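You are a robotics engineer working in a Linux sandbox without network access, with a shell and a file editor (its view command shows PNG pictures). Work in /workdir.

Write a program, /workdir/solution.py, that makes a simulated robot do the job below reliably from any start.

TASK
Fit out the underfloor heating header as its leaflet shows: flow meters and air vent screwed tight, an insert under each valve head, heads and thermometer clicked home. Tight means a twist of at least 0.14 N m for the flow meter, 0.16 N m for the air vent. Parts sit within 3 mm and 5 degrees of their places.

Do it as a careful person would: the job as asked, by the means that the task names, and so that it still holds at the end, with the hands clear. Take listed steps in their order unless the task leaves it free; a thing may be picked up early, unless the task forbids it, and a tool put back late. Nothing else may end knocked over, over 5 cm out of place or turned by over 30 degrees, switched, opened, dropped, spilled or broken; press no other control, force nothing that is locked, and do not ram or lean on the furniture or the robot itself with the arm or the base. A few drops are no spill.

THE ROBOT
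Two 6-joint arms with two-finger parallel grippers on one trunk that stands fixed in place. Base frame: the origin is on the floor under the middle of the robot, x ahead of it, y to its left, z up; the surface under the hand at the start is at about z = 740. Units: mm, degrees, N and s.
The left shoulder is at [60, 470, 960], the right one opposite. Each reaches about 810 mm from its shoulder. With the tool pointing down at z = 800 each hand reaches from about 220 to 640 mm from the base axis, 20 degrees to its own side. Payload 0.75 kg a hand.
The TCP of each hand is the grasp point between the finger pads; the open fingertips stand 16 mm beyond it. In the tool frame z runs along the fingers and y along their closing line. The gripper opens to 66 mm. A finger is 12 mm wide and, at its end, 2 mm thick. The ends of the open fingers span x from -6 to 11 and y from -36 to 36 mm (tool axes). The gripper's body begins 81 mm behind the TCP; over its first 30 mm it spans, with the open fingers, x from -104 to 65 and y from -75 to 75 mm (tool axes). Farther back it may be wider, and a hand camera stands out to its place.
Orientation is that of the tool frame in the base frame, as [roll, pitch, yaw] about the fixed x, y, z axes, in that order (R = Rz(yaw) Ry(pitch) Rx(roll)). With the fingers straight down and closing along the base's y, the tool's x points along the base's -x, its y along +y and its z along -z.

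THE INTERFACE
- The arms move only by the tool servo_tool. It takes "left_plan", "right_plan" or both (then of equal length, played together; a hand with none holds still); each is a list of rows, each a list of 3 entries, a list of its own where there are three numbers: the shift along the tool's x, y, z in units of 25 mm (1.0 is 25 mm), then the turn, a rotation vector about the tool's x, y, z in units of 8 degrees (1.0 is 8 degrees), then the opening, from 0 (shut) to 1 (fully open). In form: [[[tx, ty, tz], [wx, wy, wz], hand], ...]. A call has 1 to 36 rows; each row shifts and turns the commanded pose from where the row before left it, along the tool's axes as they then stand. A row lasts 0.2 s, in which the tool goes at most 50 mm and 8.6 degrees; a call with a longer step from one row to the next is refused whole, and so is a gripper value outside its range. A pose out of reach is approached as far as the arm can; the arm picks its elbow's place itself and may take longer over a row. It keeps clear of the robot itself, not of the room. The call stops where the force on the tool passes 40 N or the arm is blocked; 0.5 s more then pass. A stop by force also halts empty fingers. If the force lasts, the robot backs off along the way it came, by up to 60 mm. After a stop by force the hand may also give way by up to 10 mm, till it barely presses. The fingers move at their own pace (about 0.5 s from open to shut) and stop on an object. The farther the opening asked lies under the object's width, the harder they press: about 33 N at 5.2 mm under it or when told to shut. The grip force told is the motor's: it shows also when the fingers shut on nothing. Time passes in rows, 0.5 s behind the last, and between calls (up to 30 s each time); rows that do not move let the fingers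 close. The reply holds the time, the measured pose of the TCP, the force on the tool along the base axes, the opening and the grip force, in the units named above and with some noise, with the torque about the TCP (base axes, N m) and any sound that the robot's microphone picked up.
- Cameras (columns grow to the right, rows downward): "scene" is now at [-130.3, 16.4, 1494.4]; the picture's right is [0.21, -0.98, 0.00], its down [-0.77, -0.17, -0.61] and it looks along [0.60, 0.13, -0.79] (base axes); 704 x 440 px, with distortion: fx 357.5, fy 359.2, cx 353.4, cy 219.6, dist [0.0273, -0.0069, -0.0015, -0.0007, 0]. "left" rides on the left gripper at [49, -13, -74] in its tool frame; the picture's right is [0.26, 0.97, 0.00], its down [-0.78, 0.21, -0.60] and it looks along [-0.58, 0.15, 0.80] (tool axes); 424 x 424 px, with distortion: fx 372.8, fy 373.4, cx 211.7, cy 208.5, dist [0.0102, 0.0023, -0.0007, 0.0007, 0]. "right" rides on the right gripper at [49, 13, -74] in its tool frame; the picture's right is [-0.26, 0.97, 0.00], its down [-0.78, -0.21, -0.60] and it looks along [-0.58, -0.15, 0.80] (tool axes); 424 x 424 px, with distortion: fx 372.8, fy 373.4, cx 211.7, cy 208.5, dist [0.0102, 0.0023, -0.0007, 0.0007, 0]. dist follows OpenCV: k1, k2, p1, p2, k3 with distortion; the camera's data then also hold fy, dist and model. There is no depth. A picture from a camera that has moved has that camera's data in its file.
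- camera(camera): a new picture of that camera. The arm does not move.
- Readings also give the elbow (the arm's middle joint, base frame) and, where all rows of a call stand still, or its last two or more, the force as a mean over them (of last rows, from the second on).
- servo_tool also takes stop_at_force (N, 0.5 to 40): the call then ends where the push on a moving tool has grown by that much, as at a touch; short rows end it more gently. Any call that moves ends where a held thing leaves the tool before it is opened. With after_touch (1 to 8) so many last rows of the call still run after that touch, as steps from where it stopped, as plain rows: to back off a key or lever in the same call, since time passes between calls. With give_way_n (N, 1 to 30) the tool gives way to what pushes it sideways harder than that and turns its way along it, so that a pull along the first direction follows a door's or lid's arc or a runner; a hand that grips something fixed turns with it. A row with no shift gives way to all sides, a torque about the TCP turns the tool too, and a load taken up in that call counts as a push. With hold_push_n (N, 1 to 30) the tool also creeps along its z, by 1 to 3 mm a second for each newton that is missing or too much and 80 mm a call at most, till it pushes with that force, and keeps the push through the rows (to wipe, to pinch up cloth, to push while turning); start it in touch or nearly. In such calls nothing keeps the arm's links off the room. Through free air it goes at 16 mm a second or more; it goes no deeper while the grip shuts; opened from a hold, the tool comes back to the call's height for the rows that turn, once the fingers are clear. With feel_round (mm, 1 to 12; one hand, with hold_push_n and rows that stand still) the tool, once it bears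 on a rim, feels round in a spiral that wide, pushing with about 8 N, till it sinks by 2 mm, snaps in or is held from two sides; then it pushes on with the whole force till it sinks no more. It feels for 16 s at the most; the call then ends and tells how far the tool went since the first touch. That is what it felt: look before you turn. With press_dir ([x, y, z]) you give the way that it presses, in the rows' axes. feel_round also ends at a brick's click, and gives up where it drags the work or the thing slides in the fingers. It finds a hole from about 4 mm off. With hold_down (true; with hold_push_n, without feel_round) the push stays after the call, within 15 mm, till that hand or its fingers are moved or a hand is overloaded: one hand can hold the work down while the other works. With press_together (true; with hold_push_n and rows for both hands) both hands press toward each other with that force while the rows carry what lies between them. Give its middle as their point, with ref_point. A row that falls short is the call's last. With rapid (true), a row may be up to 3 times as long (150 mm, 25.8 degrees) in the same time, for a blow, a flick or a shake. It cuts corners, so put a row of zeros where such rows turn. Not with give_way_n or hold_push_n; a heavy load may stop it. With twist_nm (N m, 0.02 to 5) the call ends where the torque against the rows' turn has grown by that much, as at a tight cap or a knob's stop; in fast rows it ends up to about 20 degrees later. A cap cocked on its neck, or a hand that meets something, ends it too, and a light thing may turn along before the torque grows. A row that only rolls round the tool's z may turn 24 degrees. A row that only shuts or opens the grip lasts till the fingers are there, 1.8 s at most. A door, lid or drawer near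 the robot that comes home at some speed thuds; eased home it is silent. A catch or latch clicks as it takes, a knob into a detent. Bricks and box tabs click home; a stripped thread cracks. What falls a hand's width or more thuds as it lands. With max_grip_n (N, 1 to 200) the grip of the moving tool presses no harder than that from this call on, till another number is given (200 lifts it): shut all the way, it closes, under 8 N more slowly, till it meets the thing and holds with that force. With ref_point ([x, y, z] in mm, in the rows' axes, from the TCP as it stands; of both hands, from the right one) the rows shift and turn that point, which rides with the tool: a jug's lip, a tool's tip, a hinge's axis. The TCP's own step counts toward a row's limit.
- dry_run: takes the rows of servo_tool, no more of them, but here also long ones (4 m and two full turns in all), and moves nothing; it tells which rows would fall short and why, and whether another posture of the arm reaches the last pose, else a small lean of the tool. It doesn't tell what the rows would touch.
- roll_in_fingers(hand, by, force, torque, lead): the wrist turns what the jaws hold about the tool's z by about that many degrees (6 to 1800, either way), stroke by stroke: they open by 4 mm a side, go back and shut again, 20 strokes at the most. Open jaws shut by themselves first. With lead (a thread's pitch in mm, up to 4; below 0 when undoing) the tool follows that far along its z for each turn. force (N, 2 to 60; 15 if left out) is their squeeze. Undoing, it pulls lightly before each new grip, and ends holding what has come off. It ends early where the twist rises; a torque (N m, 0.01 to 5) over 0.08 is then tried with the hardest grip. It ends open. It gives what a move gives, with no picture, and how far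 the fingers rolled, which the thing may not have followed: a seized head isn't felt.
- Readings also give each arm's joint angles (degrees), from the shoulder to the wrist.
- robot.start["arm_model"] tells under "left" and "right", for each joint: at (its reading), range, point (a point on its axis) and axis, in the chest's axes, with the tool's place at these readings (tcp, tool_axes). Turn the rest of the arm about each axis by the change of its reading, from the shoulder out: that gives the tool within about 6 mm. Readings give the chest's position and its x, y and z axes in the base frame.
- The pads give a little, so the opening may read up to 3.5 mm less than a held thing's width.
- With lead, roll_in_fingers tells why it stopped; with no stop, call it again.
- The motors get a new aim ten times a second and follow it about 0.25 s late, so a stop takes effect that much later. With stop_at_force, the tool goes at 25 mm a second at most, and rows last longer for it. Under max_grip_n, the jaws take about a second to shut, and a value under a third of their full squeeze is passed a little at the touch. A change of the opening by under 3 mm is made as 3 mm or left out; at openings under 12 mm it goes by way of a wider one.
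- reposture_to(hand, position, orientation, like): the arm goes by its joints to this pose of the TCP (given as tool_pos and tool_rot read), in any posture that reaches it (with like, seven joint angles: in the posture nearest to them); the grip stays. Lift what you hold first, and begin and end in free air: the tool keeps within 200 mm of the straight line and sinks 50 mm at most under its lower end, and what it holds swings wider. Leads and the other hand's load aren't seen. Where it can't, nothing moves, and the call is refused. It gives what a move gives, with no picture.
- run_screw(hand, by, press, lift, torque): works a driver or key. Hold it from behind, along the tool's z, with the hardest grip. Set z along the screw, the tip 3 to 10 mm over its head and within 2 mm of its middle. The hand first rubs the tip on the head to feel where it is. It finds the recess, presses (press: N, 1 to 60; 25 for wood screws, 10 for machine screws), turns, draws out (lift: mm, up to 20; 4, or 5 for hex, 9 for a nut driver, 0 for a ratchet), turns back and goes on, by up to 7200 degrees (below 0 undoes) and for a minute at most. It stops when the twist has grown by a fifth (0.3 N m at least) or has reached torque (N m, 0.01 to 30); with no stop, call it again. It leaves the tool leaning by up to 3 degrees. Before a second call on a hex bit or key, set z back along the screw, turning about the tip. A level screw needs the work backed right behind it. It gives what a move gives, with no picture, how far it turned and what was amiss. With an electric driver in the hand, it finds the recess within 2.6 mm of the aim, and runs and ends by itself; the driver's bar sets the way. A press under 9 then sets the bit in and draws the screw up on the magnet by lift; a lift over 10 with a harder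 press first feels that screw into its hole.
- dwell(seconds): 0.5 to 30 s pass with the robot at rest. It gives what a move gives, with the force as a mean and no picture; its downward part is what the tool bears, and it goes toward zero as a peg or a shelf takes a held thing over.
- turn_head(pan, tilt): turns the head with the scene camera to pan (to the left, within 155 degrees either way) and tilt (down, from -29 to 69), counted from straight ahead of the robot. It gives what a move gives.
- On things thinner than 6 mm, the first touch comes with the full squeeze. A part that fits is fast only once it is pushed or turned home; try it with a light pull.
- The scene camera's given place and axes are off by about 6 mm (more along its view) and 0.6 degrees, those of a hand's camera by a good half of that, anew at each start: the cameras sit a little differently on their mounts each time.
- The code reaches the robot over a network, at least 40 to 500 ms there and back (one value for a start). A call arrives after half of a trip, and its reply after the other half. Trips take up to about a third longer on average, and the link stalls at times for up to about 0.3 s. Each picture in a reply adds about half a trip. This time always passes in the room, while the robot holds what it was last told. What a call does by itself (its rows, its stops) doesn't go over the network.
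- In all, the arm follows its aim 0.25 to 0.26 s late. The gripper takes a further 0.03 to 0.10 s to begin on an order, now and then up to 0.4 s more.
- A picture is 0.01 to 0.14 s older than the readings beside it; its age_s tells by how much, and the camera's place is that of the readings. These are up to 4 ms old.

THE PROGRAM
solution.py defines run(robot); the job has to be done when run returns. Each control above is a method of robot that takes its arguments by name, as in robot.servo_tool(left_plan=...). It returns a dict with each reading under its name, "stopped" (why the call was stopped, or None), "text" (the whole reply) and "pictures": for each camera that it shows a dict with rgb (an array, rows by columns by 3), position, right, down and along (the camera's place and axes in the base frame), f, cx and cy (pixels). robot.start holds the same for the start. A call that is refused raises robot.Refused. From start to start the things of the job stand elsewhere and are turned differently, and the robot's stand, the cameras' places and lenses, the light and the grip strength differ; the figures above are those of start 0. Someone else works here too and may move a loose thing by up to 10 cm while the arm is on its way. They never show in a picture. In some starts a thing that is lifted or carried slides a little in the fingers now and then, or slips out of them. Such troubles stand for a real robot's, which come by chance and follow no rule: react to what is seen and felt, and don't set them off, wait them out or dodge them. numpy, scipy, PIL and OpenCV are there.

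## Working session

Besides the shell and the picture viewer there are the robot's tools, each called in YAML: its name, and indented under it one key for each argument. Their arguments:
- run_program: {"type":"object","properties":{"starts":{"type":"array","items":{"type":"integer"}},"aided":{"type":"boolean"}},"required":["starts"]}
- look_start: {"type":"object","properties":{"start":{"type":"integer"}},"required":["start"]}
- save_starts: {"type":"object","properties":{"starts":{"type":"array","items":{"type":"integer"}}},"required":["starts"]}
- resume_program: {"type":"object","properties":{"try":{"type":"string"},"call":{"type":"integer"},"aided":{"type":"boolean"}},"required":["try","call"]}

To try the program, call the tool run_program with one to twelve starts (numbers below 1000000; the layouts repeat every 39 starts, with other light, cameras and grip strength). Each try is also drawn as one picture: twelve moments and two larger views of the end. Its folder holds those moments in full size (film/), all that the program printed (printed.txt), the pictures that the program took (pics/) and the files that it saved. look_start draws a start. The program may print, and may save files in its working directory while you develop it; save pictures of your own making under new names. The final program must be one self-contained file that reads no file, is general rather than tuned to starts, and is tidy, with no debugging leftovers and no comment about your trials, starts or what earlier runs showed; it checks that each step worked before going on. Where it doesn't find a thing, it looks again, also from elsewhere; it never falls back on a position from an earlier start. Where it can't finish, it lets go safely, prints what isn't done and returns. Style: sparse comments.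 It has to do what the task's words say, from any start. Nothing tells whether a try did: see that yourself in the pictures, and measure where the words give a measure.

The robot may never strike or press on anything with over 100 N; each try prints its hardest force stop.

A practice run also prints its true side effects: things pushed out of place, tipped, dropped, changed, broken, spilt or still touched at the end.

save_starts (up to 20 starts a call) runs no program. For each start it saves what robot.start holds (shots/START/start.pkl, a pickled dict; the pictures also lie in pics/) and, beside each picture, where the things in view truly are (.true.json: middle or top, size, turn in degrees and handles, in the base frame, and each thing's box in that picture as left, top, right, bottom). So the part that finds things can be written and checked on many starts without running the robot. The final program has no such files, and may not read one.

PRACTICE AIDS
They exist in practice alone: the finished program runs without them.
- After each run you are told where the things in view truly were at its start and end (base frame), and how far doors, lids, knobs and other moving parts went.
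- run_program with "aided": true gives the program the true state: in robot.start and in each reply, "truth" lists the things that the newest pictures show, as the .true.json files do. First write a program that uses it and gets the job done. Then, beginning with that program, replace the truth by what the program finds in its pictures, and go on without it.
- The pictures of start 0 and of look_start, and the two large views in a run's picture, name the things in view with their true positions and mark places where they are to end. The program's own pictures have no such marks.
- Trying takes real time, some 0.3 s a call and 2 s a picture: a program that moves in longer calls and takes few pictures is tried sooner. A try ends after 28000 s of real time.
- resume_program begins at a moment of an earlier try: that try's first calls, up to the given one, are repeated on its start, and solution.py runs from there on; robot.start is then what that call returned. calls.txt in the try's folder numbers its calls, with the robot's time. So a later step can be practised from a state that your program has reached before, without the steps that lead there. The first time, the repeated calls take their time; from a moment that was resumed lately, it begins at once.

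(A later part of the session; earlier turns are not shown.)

View /workdir/tmp/a.png

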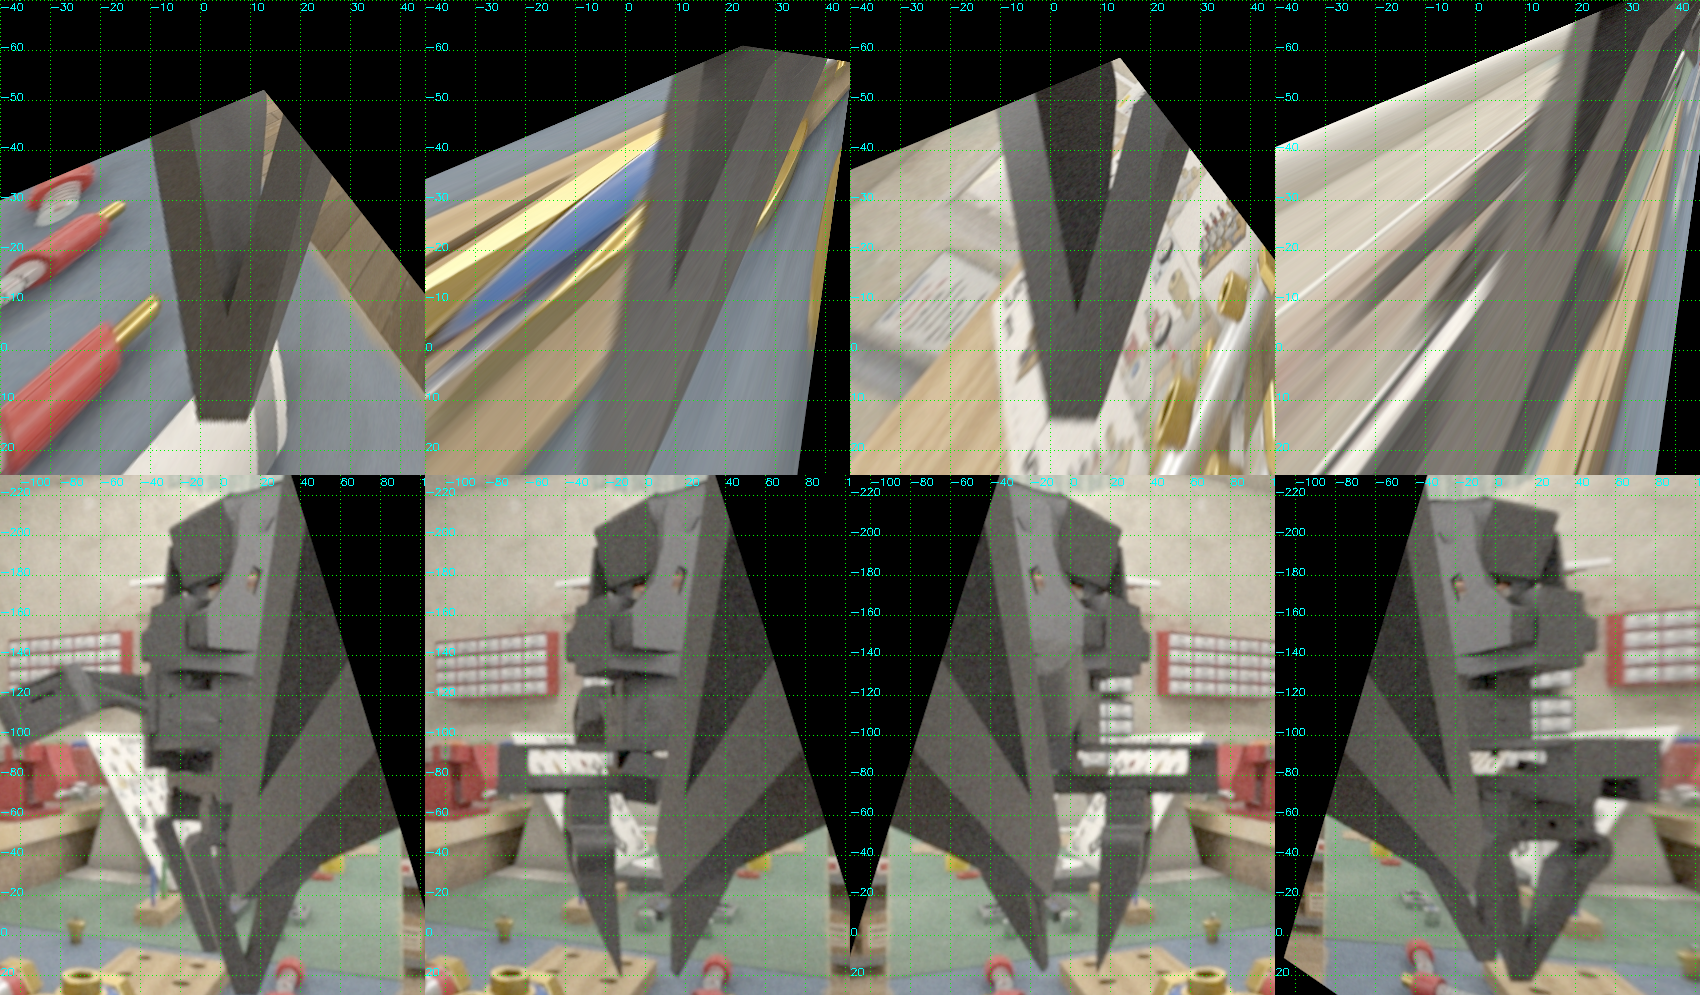

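```bash
cd /workdir && ls -la . src tmp runs && cat src/a_geom.py
```

```text
.:
total 44
drwxr-xr-x  8 agent agent 4096 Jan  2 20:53 .
drwxr-xr-x 22 root  root  4096 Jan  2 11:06 ..
drwxr-xr-x  2 agent agent 4096 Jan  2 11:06 pics
drwxr-xr-x  9 agent agent 4096 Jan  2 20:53 runs
drwxr-xr-x 42 agent agent 4096 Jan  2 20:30 shots
-rw-r--r--  1 agent agent 7836 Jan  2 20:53 solution.py
drwxr-xr-x  2 agent agent 4096 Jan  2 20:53 src
drwxr-xr-x  3 agent agent 4096 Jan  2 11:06 start0
drwxr-xr-x  2 agent agent 4096 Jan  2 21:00 tmp

runs:
total 36
drwxr-xr-x 9 agent agent 4096 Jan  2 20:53 .
drwxr-xr-x 8 agent agent 4096 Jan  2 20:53 ..
drwxr-xr-x 3 agent agent 4096 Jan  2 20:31 003_start9
drwxr-xr-x 4 agent agent 4096 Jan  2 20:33 004_start0
drwxr-xr-x 4 agent agent 4096 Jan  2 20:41 005_start0
drwxr-xr-x 4 agent agent 4096 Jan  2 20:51 006_start0
drwxr-xr-x 4 agent agent 4096 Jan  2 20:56 007_start0
drwxr-xr-x 4 agent agent 4096 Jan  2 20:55 007_start3
drwxr-xr-x 4 agent agent 4096 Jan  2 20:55 007_start7

src:
total 16
drwxr-xr-x 2 agent agent 4096 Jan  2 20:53 .
drwxr-xr-x 8 agent agent 4096 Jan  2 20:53 ..
-rw-r--r-- 1 agent agent 4944 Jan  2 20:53 a_geom.py

tmp:
total 32176
drwxr-xr-x 2 agent agent    4096 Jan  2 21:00 .
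drwxr-xr-x 8 agent agent    4096 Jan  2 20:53 ..
-rw-r--r-- 1 agent agent 2093049 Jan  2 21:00 a.png
-rw-r--r-- 1 agent agent 2345897 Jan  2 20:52 b.png
-rw-r--r-- 1 agent agent    1373 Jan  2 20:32 base0.py
-rw-r--r-- 1 agent agent    2839 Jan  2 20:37 base1.py
-rw-r--r-- 1 agent agent 3208042 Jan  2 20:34 c.png
-rw-r--r-- 1 agent agent    1975 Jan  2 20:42 errfit.py
-rw-r--r-- 1 agent agent    2892 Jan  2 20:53 exp_lag.py
-rw-r--r-- 1 agent agent    2354 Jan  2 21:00 fing.py
-rw-r--r-- 1 agent agent    1341 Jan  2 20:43 gauge.py
-rw-r--r-- 1 agent agent     984 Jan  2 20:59 lag.py
-rw-r--r-- 1 agent agent     716 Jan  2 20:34 mont.py
-rw-r--r-- 1 agent agent     769 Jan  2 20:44 o1.py
-rw-r--r-- 1 agent agent     645 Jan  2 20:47 o2.py
-rw-r--r-- 1 agent agent    3885 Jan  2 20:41 sfm.py
-rw-r--r-- 1 agent agent     502 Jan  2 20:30 sheet.py
-rw-r--r-- 1 agent agent 3402879 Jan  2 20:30 sheet0.png
-rw-r--r-- 1 agent agent 3772957 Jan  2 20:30 sheet12.png
-rw-r--r-- 1 agent agent 3821732 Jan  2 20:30 sheet18.png
-rw-r--r-- 1 agent agent 3570922 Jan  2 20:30 sheet24.png
-rw-r--r-- 1 agent agent 3500149 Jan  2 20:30 sheet30.png
-rw-r--r-- 1 agent agent 3574473 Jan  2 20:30 sheet36.png
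-rw-r--r-- 1 agent agent 3577300 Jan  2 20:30 sheet6.png
-rw-r--r-- 1 agent agent    1801 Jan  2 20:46 views.py
import itertools

import cv2
import numpy as np
from scipy.optimize import least_squares
from scipy.spatial.transform import Rotation

EX, EY, EZ = np.eye(3)
norm = np.linalg.norm


class Trouble(Exception):
    """A step did not work."""


# ---------------------------------------------------------------- geometry

def unit(v):
    v = np.asarray(v, float)
    return v / np.maximum(norm(v, axis=-1, keepdims=True), 1e-12)


def turn(v):
    return Rotation.from_rotvec(np.radians(v)).as_matrix()


def turn_of(R):
    return np.degrees(Rotation.from_matrix(R).as_rotvec())


def about(axis, deg):
    return turn(np.asarray(deg, float)[..., None] * axis)


def wrap(deg):
    return (deg + 180.0) % 360.0 - 180.0


def angle(a, b):
    return np.degrees(np.arccos(np.clip(np.sum(unit(a) * unit(b), -1), -1, 1)))


def heading(deg):
    a = np.radians(deg)
    return np.stack([np.cos(a), np.sin(a), 0 * a], -1)


def bearing(v):
    return np.degrees(np.arctan2(v[..., 1], v[..., 0]))


def pose(R=None, p=(0, 0, 0)):
    R, p = np.eye(3) if R is None else np.asarray(R), np.asarray(p, float)
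    T = np.zeros(np.broadcast_shapes(R.shape[:-2], p.shape[:-1]) + (4, 4))
    T[..., :3, :3], T[..., :3, 3], T[..., 3, 3] = R, p, 1
    return T


def inv(T):
    R = np.swapaxes(T[..., :3, :3], -1, -2)
    return pose(R, -(R @ T[..., :3, 3:])[..., 0])


def apply(T, P):
    return P @ np.swapaxes(T[..., :3, :3], -1, -2) + (T[..., None, :3, 3] if T.ndim > 2 else T[:3, 3])


def twist(x):
    return pose(turn(x[3:6]), x[:3])


def twist_of(T):
    return np.r_[T[:3, 3], turn_of(T[:3, :3])]


def shifted(T, d):
    return pose(T[..., :3, :3], T[..., :3, 3] + d)


def swing_to(a, b):
    """The shortest turn that takes direction a to direction b."""
    n = np.cross(a, b)
    if norm(n) < 1e-6:
        n = np.cross(a, [0.3, 0.5, 0.8])
    return turn(unit(n) * angle(a, b))


def along(p, axis):
    return pose(swing_to(EZ, axis), p)


def blend(A, B, f):
    f = np.asarray(f, float)[..., None]
    return pose(A[:3, :3] @ turn(f * turn_of(A[:3, :3].T @ B[:3, :3])), A[:3, 3] + f * (B[:3, 3] - A[:3, 3]))


# ---------------------------------------------------------------- kinematics

JOINTS = [0, 1, 3, 4, 5, 6]


class Chain:
    """Yaw, shoulder, elbow and a roll-pitch-roll wrist; all angles in degrees."""

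    def __init__(self, model, chest):
        at, point = np.array(model["at"])[JOINTS], np.array(model["point"])[JOINTS]
        self.limits = np.array(model["range"])[JOINTS]
        self.sign = np.sign(model["axis"][0][2])
        self.shoulder = point[1] + np.round(chest, -1)
        self.upper, self.fore = norm(point[2] - point[1]), norm(point[4] - point[2])
        self.hand = norm(model["tcp"] - point[4])
        upper = point[2] - point[1]
        self.crook = np.degrees(np.arctan2(upper @ heading(self.sign * at[0]), upper[2])) - at[1]

    def frames(self, q):
        q = np.asarray(q, float)
        base = about(EZ, self.sign * q[..., 0])
        elbow = self.shoulder + self.upper * (base @ about(EY, q[..., 1] + self.crook))[..., 2]
        fore = base @ about(EY, q[..., 1] + q[..., 2])
        wrist = elbow + self.fore * fore[..., 2]
        rolled = fore @ about(EZ, self.sign * q[..., 3])
        R = rolled @ about(EY, q[..., 4]) @ about(EZ, self.sign * q[..., 5])
        return pose(R, wrist + self.hand * R[..., 2]), base, elbow, wrist, rolled

    def forward(self, q):
        return self.frames(q)[0]

    def jacobian(self, q):
        """Shift (mm) and turn (degrees) of the tool for one degree of each joint."""
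        T, base, elbow, wrist, rolled = self.frames(q)
        s = self.sign
        axes = np.array([s * EZ, base[:, 1], base[:, 1], s * rolled[:, 2], rolled[:, 1], s * T[:3, 2]])
        points = np.array([self.shoulder, self.shoulder, elbow, wrist, wrist, wrist])
        return np.vstack([np.radians(np.cross(axes, T[:3, 3] - points)).T, axes.T])

    def inverse(self, T, flip=False):
        """Joint angles with the elbow up; NaN out of reach."""
        R = T[..., :3, :3]
        w = T[..., :3, 3] - self.hand * R[..., 2] - self.shoulder
        d, a, b = norm(w, axis=-1), self.upper, self.fore
        with np.errstate(invalid="ignore"):
            bend = np.degrees(np.arccos((d * d - a * a - b * b) / (2 * a * b)))
            lift = np.degrees(np.arccos((d * d + a * a - b * b) / (2 * a * d)))
        slope = np.degrees(np.arccos(w[..., 2] / d)) - np.nan_to_num(lift)
        W = np.swapaxes(about(EZ, bearing(w)) @ about(EY, slope + np.nan_to_num(bend)), -1, -2) @ R
        k = np.where(flip, -1.0, 1.0)
        roll = np.degrees(np.arctan2(k * W[..., 1, 2], k * W[..., 0, 2]))
        spin = np.degrees(np.arctan2(k * W[..., 2, 1], -k * W[..., 2, 0]))
        pitch = k * np.degrees(np.arccos(np.clip(W[..., 2, 2], -1, 1)))
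        s = self.sign
        return np.stack([s * bearing(w), slope - self.crook, bend + self.crook, s * roll, pitch, s * spin], -1)
```

```bash
cd /workdir && cat tmp/exp_lag.py && cat tmp/fing.py && cat tmp/views.py && cat tmp/mont.py
```

```text
import pickle
def rpy(r): return Rotation.from_euler('xyz', r, degrees=True).as_matrix()
DOWN=np.diag([-1.,1,-1])
def ori(yaw=0,pitch=0,roll=0): return turn([0,0,yaw])@turn([0,pitch,0])@turn([roll,0,0])@DOWN
class Bot:
    def __init__(s,robot):
        s.r=robot; s.last=robot.start; s.grip={'left':1.,'right':1.}; s.log=[]; s.pics=[]
        s.ch={h:Chain(robot.start['arm_model'][h],robot.start['chest position']) for h in s.grip}
        s.cmd={h:s.T(h) for h in s.grip}
    def T(s,h): return pose(rpy(s.last[h+'_tool_rot']),s.last[h+'_tool_pos'])
    def toq(s,h,q,n=None,pad=2,tag=''):
        ch=s.ch[h]; q0=ch.inverse(s.cmd[h]); n=n or int(max(1,np.ceil(np.abs((q-q0)*[2,2,2,1.3,1.3,1]).max()/5)))
        T=ch.forward(q0+np.linspace(0,1,n+1)[:,None]*(q-q0)); rows=[]
        for a,b in zip(T,T[1:]):
            x=twist_of(inv(a)@b); rows.append([list(x[:3]/25),list(x[3:]/8),s.grip[h]])
        rows+=[[[0,0,0],[0,0,0],s.grip[h]]]*pad
        for i in range(0,len(rows),36): s.last=s.r.servo_tool(**{h+'_plan':rows[i:i+36]})
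        s.cmd[h]=T[-1]; s.log.append((h,tag,q0,q,ch.inverse(s.T(h)),{k:v for k,v in s.last.items() if k!='pictures'}))
    def to(s,h,T,**k): s.toq(h,s.ch[h].inverse(T),**k)
    def pic(s,c): s.pics.append((c,s.r.camera(camera=c)['pictures'][c],{k:v for k,v in s.last.items() if k!='pictures'}))
def run(robot):
    np.set_printoptions(suppress=True,linewidth=200,precision=2)
    b=Bot(robot); rng=np.random.default_rng(0)
    print(vars(b.ch['left']), b.ch['left'].inverse(b.T('left')),b.ch['right'].inverse(b.T('right')))
    b.to('right',pose(ori(0),[280,-330,1000]))
    if abs(robot.start['left_tool_pos'][0]-379.7)<.2:
        b.to('right',pose(ori(72,-48),[310,-170,955]))
        for yaw,g in ((-30,1),(-75,.4),(-120,.4),(-165,.4),(15,.4),(60,.4),(60,1)):
            b.grip['left']=g
            b.to('left',pose(ori(yaw),[350,70,880]),pad=5); b.pic('right'); b.pic('left')
        for g in (0,.2,.4,.6,.8):
            b.grip['left']=b.grip['right']=g
            b.to('left',b.cmd['left'],pad=5);b.to('right',b.cmd['right'],pad=5); b.pic('right'); b.pic('left')
        b.to('right',pose(ori(0),[280,-330,1000]))
    for h,sg in (('left',1),('right',-1)):
        b.grip[h]=1
        for p,o in (([330,250*sg,900],(-30*sg,0)),([450,60*sg,930],(-50*sg,-50)),([520,0,940],(-15*sg,-45))):
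            b.to(h,pose(ori(*o),p)); q=b.ch[h].inverse(b.cmd[h]); s=np.array([.5,1.3,1,.7,1,.7])
            for k in (3,0,-3,0): b.toq(h,q+k*s*[1,1,-1,1,1,1],tag='big')
            if h=='left' and o[1]==-50:
                for k in (.2,.4,.6,.4,.2,0,-.3,-.6,-.9,-1.2,-1.5,-1.8,-2.1,-2.2,-2.3,-2.4,-2.5,-2.6): b.toq(h,q+k*s*[1,1,-1,1,1,1],tag='small',pad=0)
                for k in range(3): b.toq(h,q+-2.6*s*[1,1,-1,1,1,1],tag='wait',pad=10)
        b.to(h,pose(ori(0),[280,330*sg,1000]))
    pickle.dump((robot.start,b.log,b.pics),open('log.pkl','wb'))
import sys,pickle; sys.path.insert(0,'src')
from a_geom import *
np.set_printoptions(suppress=True,linewidth=220,precision=2)
st,log,pics=pickle.load(open(f'runs/007_start0/log.pkl','rb'))
CAL={'left':([-0.45,-0.49,0.51,1.41,-1.45,1.36],[0.78,-2.72,2.88,-0.27,0.11,-0.04]),'right':([-1.87,-0.57,0.21,4.41,0.56,1.4],[2.89,3.29,-5.17,0.09,-0.03,0.92])}
ch={h:Chain(st['arm_model'][h],st['chest position']) for h in CAL}
def T(r,h): return pose(Rotation.from_euler('xyz',r[h+'_tool_rot'],degrees=True).as_matrix(),r[h+'_tool_pos'])
def Tc(p): return pose(Rotation.from_matrix(np.array([p['right'],p['down'],p['along']]).T).as_matrix(),p['position'])
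def mount(h):
    M=inv(T(st,h))@Tc(st['pictures'][h]); x=CAL[h][1]; return pose(turn(x[3:])@M[:3,:3],M[:3,3]+x[:3])
def true(r,h): return ch[h].forward(ch[h].inverse(T(r,h))+CAL[h][0])
def proj(x,p):
    n=x[...,:2]/x[...,2:]; k1,k2,p1,p2,k3=p['dist']; a,b=n[...,0],n[...,1]; r=a*a+b*b; s=1+k1*r+k2*r*r
    return np.stack([p['f']*(a*s+2*p1*a*b+p2*(r+2*a*a))+p['cx'],p['fy']*(b*s+p1*(r+2*b*b)+2*p2*a*b)+p['cy']],-1)
def grid(im,u0,v0,s,d):
    im=np.ascontiguousarray((255*(im/255)**.55).astype(np.uint8))
    for u in range(-(-u0//d)*d,u0+int(im.shape[1]/s),d): cv2.putText(im,str(u),(int((u-u0)*s),10),0,.35,(0,255,255)); im[::4,int((u-u0)*s)]=(0,255,0)
    for v in range(-(-v0//d)*d,v0+int(im.shape[0]/s),d): cv2.putText(im,str(v),(0,int((v-v0)*s)),0,.35,(0,255,255)); im[int((v-v0)*s),::4]=(0,255,0)
    return im
if __name__=='__main__':
    out=[]
    for h,sg in(('left',1),('right',-1)):
        print(mount(h)[:3,3])
        c,p,r=[x for x in pics if x[0]==h][-2]
        for k in (1,-1):
            z,x=np.mgrid[-70:25:.2,-40:45:.2]; P=np.dstack([x,0*x+k*sg*r[h+'_grip_width']/2,z])
            out.append(grid(cv2.remap(p['rgb'],proj(apply(inv(mount(h)),P),p).astype(np.float32),None,1),-40,-70,5,10))
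    top=np.hstack(out); out=[]
    R=[x for x in pics if x[0]=='right']
    for i,pl in ((0,'x'),(5,'y'),(2,'y'),(3,'x')):
        c,p,r=R[i]; z,x=np.mgrid[-230:30:.5,-110:102.5:.5]; P=np.dstack([x,0*x,z] if pl=='x' else [0*x,x,z])
        M=inv(true(r,'right')@mount('right'))@true(r,'left'); print(inv(M)[:3,3])
        out.append(grid(cv2.remap(p['rgb'],proj(apply(M,P),p).astype(np.float32),None,1),-110,-230,2,20))
    cv2.imwrite('tmp/a.png',np.vstack([top,np.hstack(out)])[...,::-1])
import warnings; warnings.simplefilter('ignore')
import sys; sys.path.insert(0,'/workdir/tmp')
from base1 import *
np.set_printoptions(suppress=True,linewidth=200,precision=2)
def K(p): return np.array([[p['f'],0,p['cx']],[0,p['fy'],p['cy']],[0,0,1]])
def proj(P,v):
    x=(P-v['C'])@v['R']; n=x[...,:2]/x[...,2:]; p=v['p']; k1,k2,p1,p2,k3=p['dist']; a,b=n[...,0],n[...,1]; r=a*a+b*b; s=1+k1*r+k2*r*r
    return np.stack([p['f']*(a*s+2*p1*a*b+p2*(r+2*a*a))+p['cx'],p['fy']*(b*s+p1*(r+2*b*b)+2*p2*a*b)+p['cy']],-1)
def load(run='runs/005_start0',x=[-4.35,-6.97,-0.42,-0.63,1.68,-0.57,0.59]):
    start,log=pickle.load(open(f'{run}/log.pkl','rb')); S=pickle.load(open(f'{run}/sfm.pkl','rb'))
    V=[l for l in log if l[0]!='scene']; o=np.array([500,70,800.]); x=np.array(x); G=rv(x[3:6]); out=[]
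    for i,l in enumerate(V):
        if ((S['ci']==i)&(S['e']<1)).sum()<40: continue
        out.append(dict(h=l[0],p=l[1],R=G@S['R'][i],C=G@(S['C'][i]-o)*(1+x[6]/100)+o+x[:3],i=i))
    good=np.bincount(S['pi'],S['e']<.6)>=4
    for h in ('left','right'):
        m=np.median([cv2.cvtColor(v['p']['rgb'],cv2.COLOR_RGB2GRAY) for v in out if v['h']==h],0)
        m=np.max([cv2.cvtColor(v['p']['rgb'],cv2.COLOR_RGB2GRAY) for v in out if v['h']==h],0)
        for v in out:
            if v['h']==h: v['free']=cv2.erode((m>110).astype(np.uint8),np.ones((7,7)))
    return out,((S['X']-o)@G.T*(1+x[6]/100)+o+x[:3])[good]
def rect(V,P):
    if P.shape[0]>100: return np.vstack([rect(V,P[i:i+100]) for i in range(0,len(P),100)])
    A=[]
    for v in V:
        u=proj(P,v).astype(np.float32); im=cv2.remap(v['p']['rgb'],u,None,cv2.INTER_LINEAR).astype(np.float32); m=cv2.remap(v['free'],u,None,cv2.INTER_NEAREST)
        im[m==0]=np.nan; A.append(im)
    return np.nan_to_num(np.nanmedian(A,0)).astype(np.uint8)
import sys,cv2,numpy as np,glob,os
# usage: mont.py out cols scale rot files...
out,cols,sc,rot=sys.argv[1],int(sys.argv[2]),float(sys.argv[3]),int(sys.argv[4])
ims=[]
for f in sys.argv[5:]:
    im=cv2.imread(f)
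    if rot and im.shape[0]==im.shape[1]: im=im[::-1,::-1].copy()
    im=cv2.resize(im,None,fx=sc,fy=sc,interpolation=cv2.INTER_CUBIC)
    cv2.putText(im,os.path.basename(f)[:-4],(3,16),0,.55,(0,255,255),1); ims.append(im)
H=max(i.shape[0] for i in ims);W=max(i.shape[1] for i in ims)
ims=[cv2.copyMakeBorder(i,0,H-i.shape[0],0,W-i.shape[1],0) for i in ims]
while len(ims)%cols: ims.append(np.zeros((H,W,3),np.uint8))
cv2.imwrite(out,np.vstack([np.hstack(ims[i:i+cols]) for i in range(0,len(ims),cols)]))
```

View /workdir/start0/pics/000_scene.png

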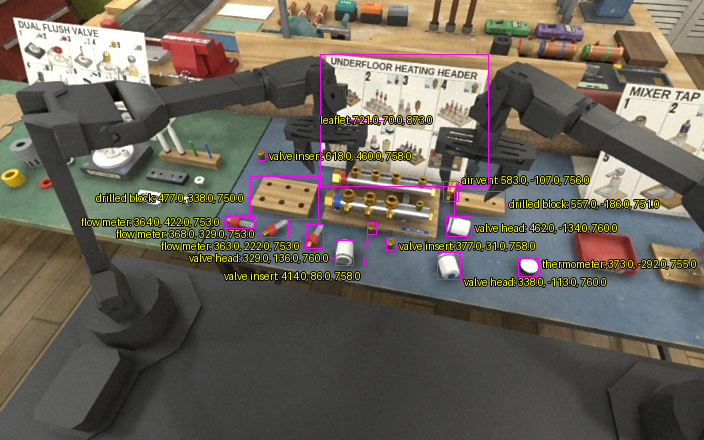

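```bash
cd /workdir && ls runs/004_start0/pics runs/004_start0 | head -60; python3 tmp/mont.py tmp/a.png 4 1.1 1 runs/006_start0/pics/{040,045,050,071,077,082,091,096}* ; ls runs/006_start0/pics | tr '\n' ' '; ls runs/005_start0/pics | tr '\n' ' '
```

```text
runs/004_start0:
calls.txt
film
film.png
log.pkl
pics
printed.txt
solution.py

runs/004_start0/pics:
000_left.json
000_left.png
000_right.json
000_right.png
000_scene.json
000_scene.png
006_scene.json
006_scene.png
012_left.json
012_left.png
014_left.json
014_left.png
016_left.json
016_left.png
019_left.json
019_left.png
021_left.json
021_left.png
023_left.json
023_left.png
026_left.json
026_left.png
028_left.json
028_left.png
031_left.json
031_left.png
035_right.json
035_right.png
037_right.json
037_right.png
040_right.json
040_right.png
000_left.json 000_left.png 000_right.json 000_right.png 000_scene.json 000_scene.png 005_right.json 005_right.png 006_left.json 006_left.png 009_right.json 009_right.png 010_left.json 010_left.png 012_right.json 012_right.png 013_left.json 013_left.png 016_right.json 016_right.png 017_left.json 017_left.png 020_right.json 020_right.png 021_left.json 021_left.png 023_right.json 023_right.png 024_left.json 024_left.png 027_right.json 027_right.png 028_left.json 028_left.png 031_right.json 031_right.png 032_left.json 032_left.png 040_left.json 040_left.png 045_left.json 045_left.png 050_left.json 050_left.png 055_left.json 055_left.png 060_left.json 060_left.png 065_left.json 065_left.png 071_right.json 071_right.png 077_right.json 077_right.png 082_right.json 082_right.png 087_right.json 087_right.png 091_right.json 091_right.png 096_right.json 096_right.png 101_right.json 101_right.png 106_right.json 106_right.png 110_right.json 110_right.png 000_left.json 000_left.png 000_right.json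 000_right.png 000_scene.json 000_scene.png 004_scene.json 004_scene.png 006_left.json 006_left.png 009_left.json 009_left.png 011_left.json 011_left.png 014_left.json 014_left.png 016_left.json 016_left.png 019_left.json 019_left.png 021_left.json 021_left.png 024_left.json 024_left.png 026_left.json 026_left.png 029_left.json 029_left.png 031_left.json 031_left.png 034_left.json 034_left.png 036_left.json 036_left.png 039_left.json 039_left.png 041_left.json 041_left.png 044_left.json 044_left.png 046_left.json 046_left.png 049_left.json 049_left.png 051_left.json 051_left.png 054_left.json 054_left.png 056_left.json 056_left.png 059_left.json 059_left.png 061_left.json 061_left.png 064_left.json 064_left.png 066_left.json 066_left.png 068_left.json 068_left.png 072_right.json 072_right.png 075_right.json 075_right.png 077_right.json 077_right.png 080_right.json 080_right.png 082_right.json 082_right.png 085_right.json 085_right.png 087_right.json 087_right.png 090_right.json 090_right.png 092_right.json 092_right.png 094_right.json 094_right.png 097_right.json 097_right.png 099_right.json 099_right.png 101_right.json 101_right.png 104_right.json 104_right.png 106_right.json 106_right.png 109_right.json 109_right.png 111_right.json 111_right.png 113_right.json 113_right.png 116_right.json 116_right.png 118_right.json 118_right.png 120_right.json 120_right.png 123_right.json 123_right.png 125_right.json 125_right.png 127_right.json 127_right.png 130_right.json 130_right.png 132_right.json 132_right.png Traceback (most recent call last):
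  File "/workdir/tmp/mont.py", line 7, in <module>
    if rot and im.shape[0]==im.shape[1]: im=im[::-1,::-1].copy()
               ^^^^^^^^
AttributeError: 'NoneType' object has no attribute 'shape'
```

```bash
cd /workdir && python3 tmp/mont.py tmp/a.png 4 1.1 1 runs/006_start0/pics/{040_left,045_left,050_left,071_right,077_right,082_right,091_right,096_right,106_right,110_right}.png runs/005_start0/pics/{019_left,094_right}.png; python3 tmp/mont.py tmp/b.png 3 1.4 1 runs/004_start0/pics/{012,014,016,019,021,023}_left.png
```

```text
(no output)
```

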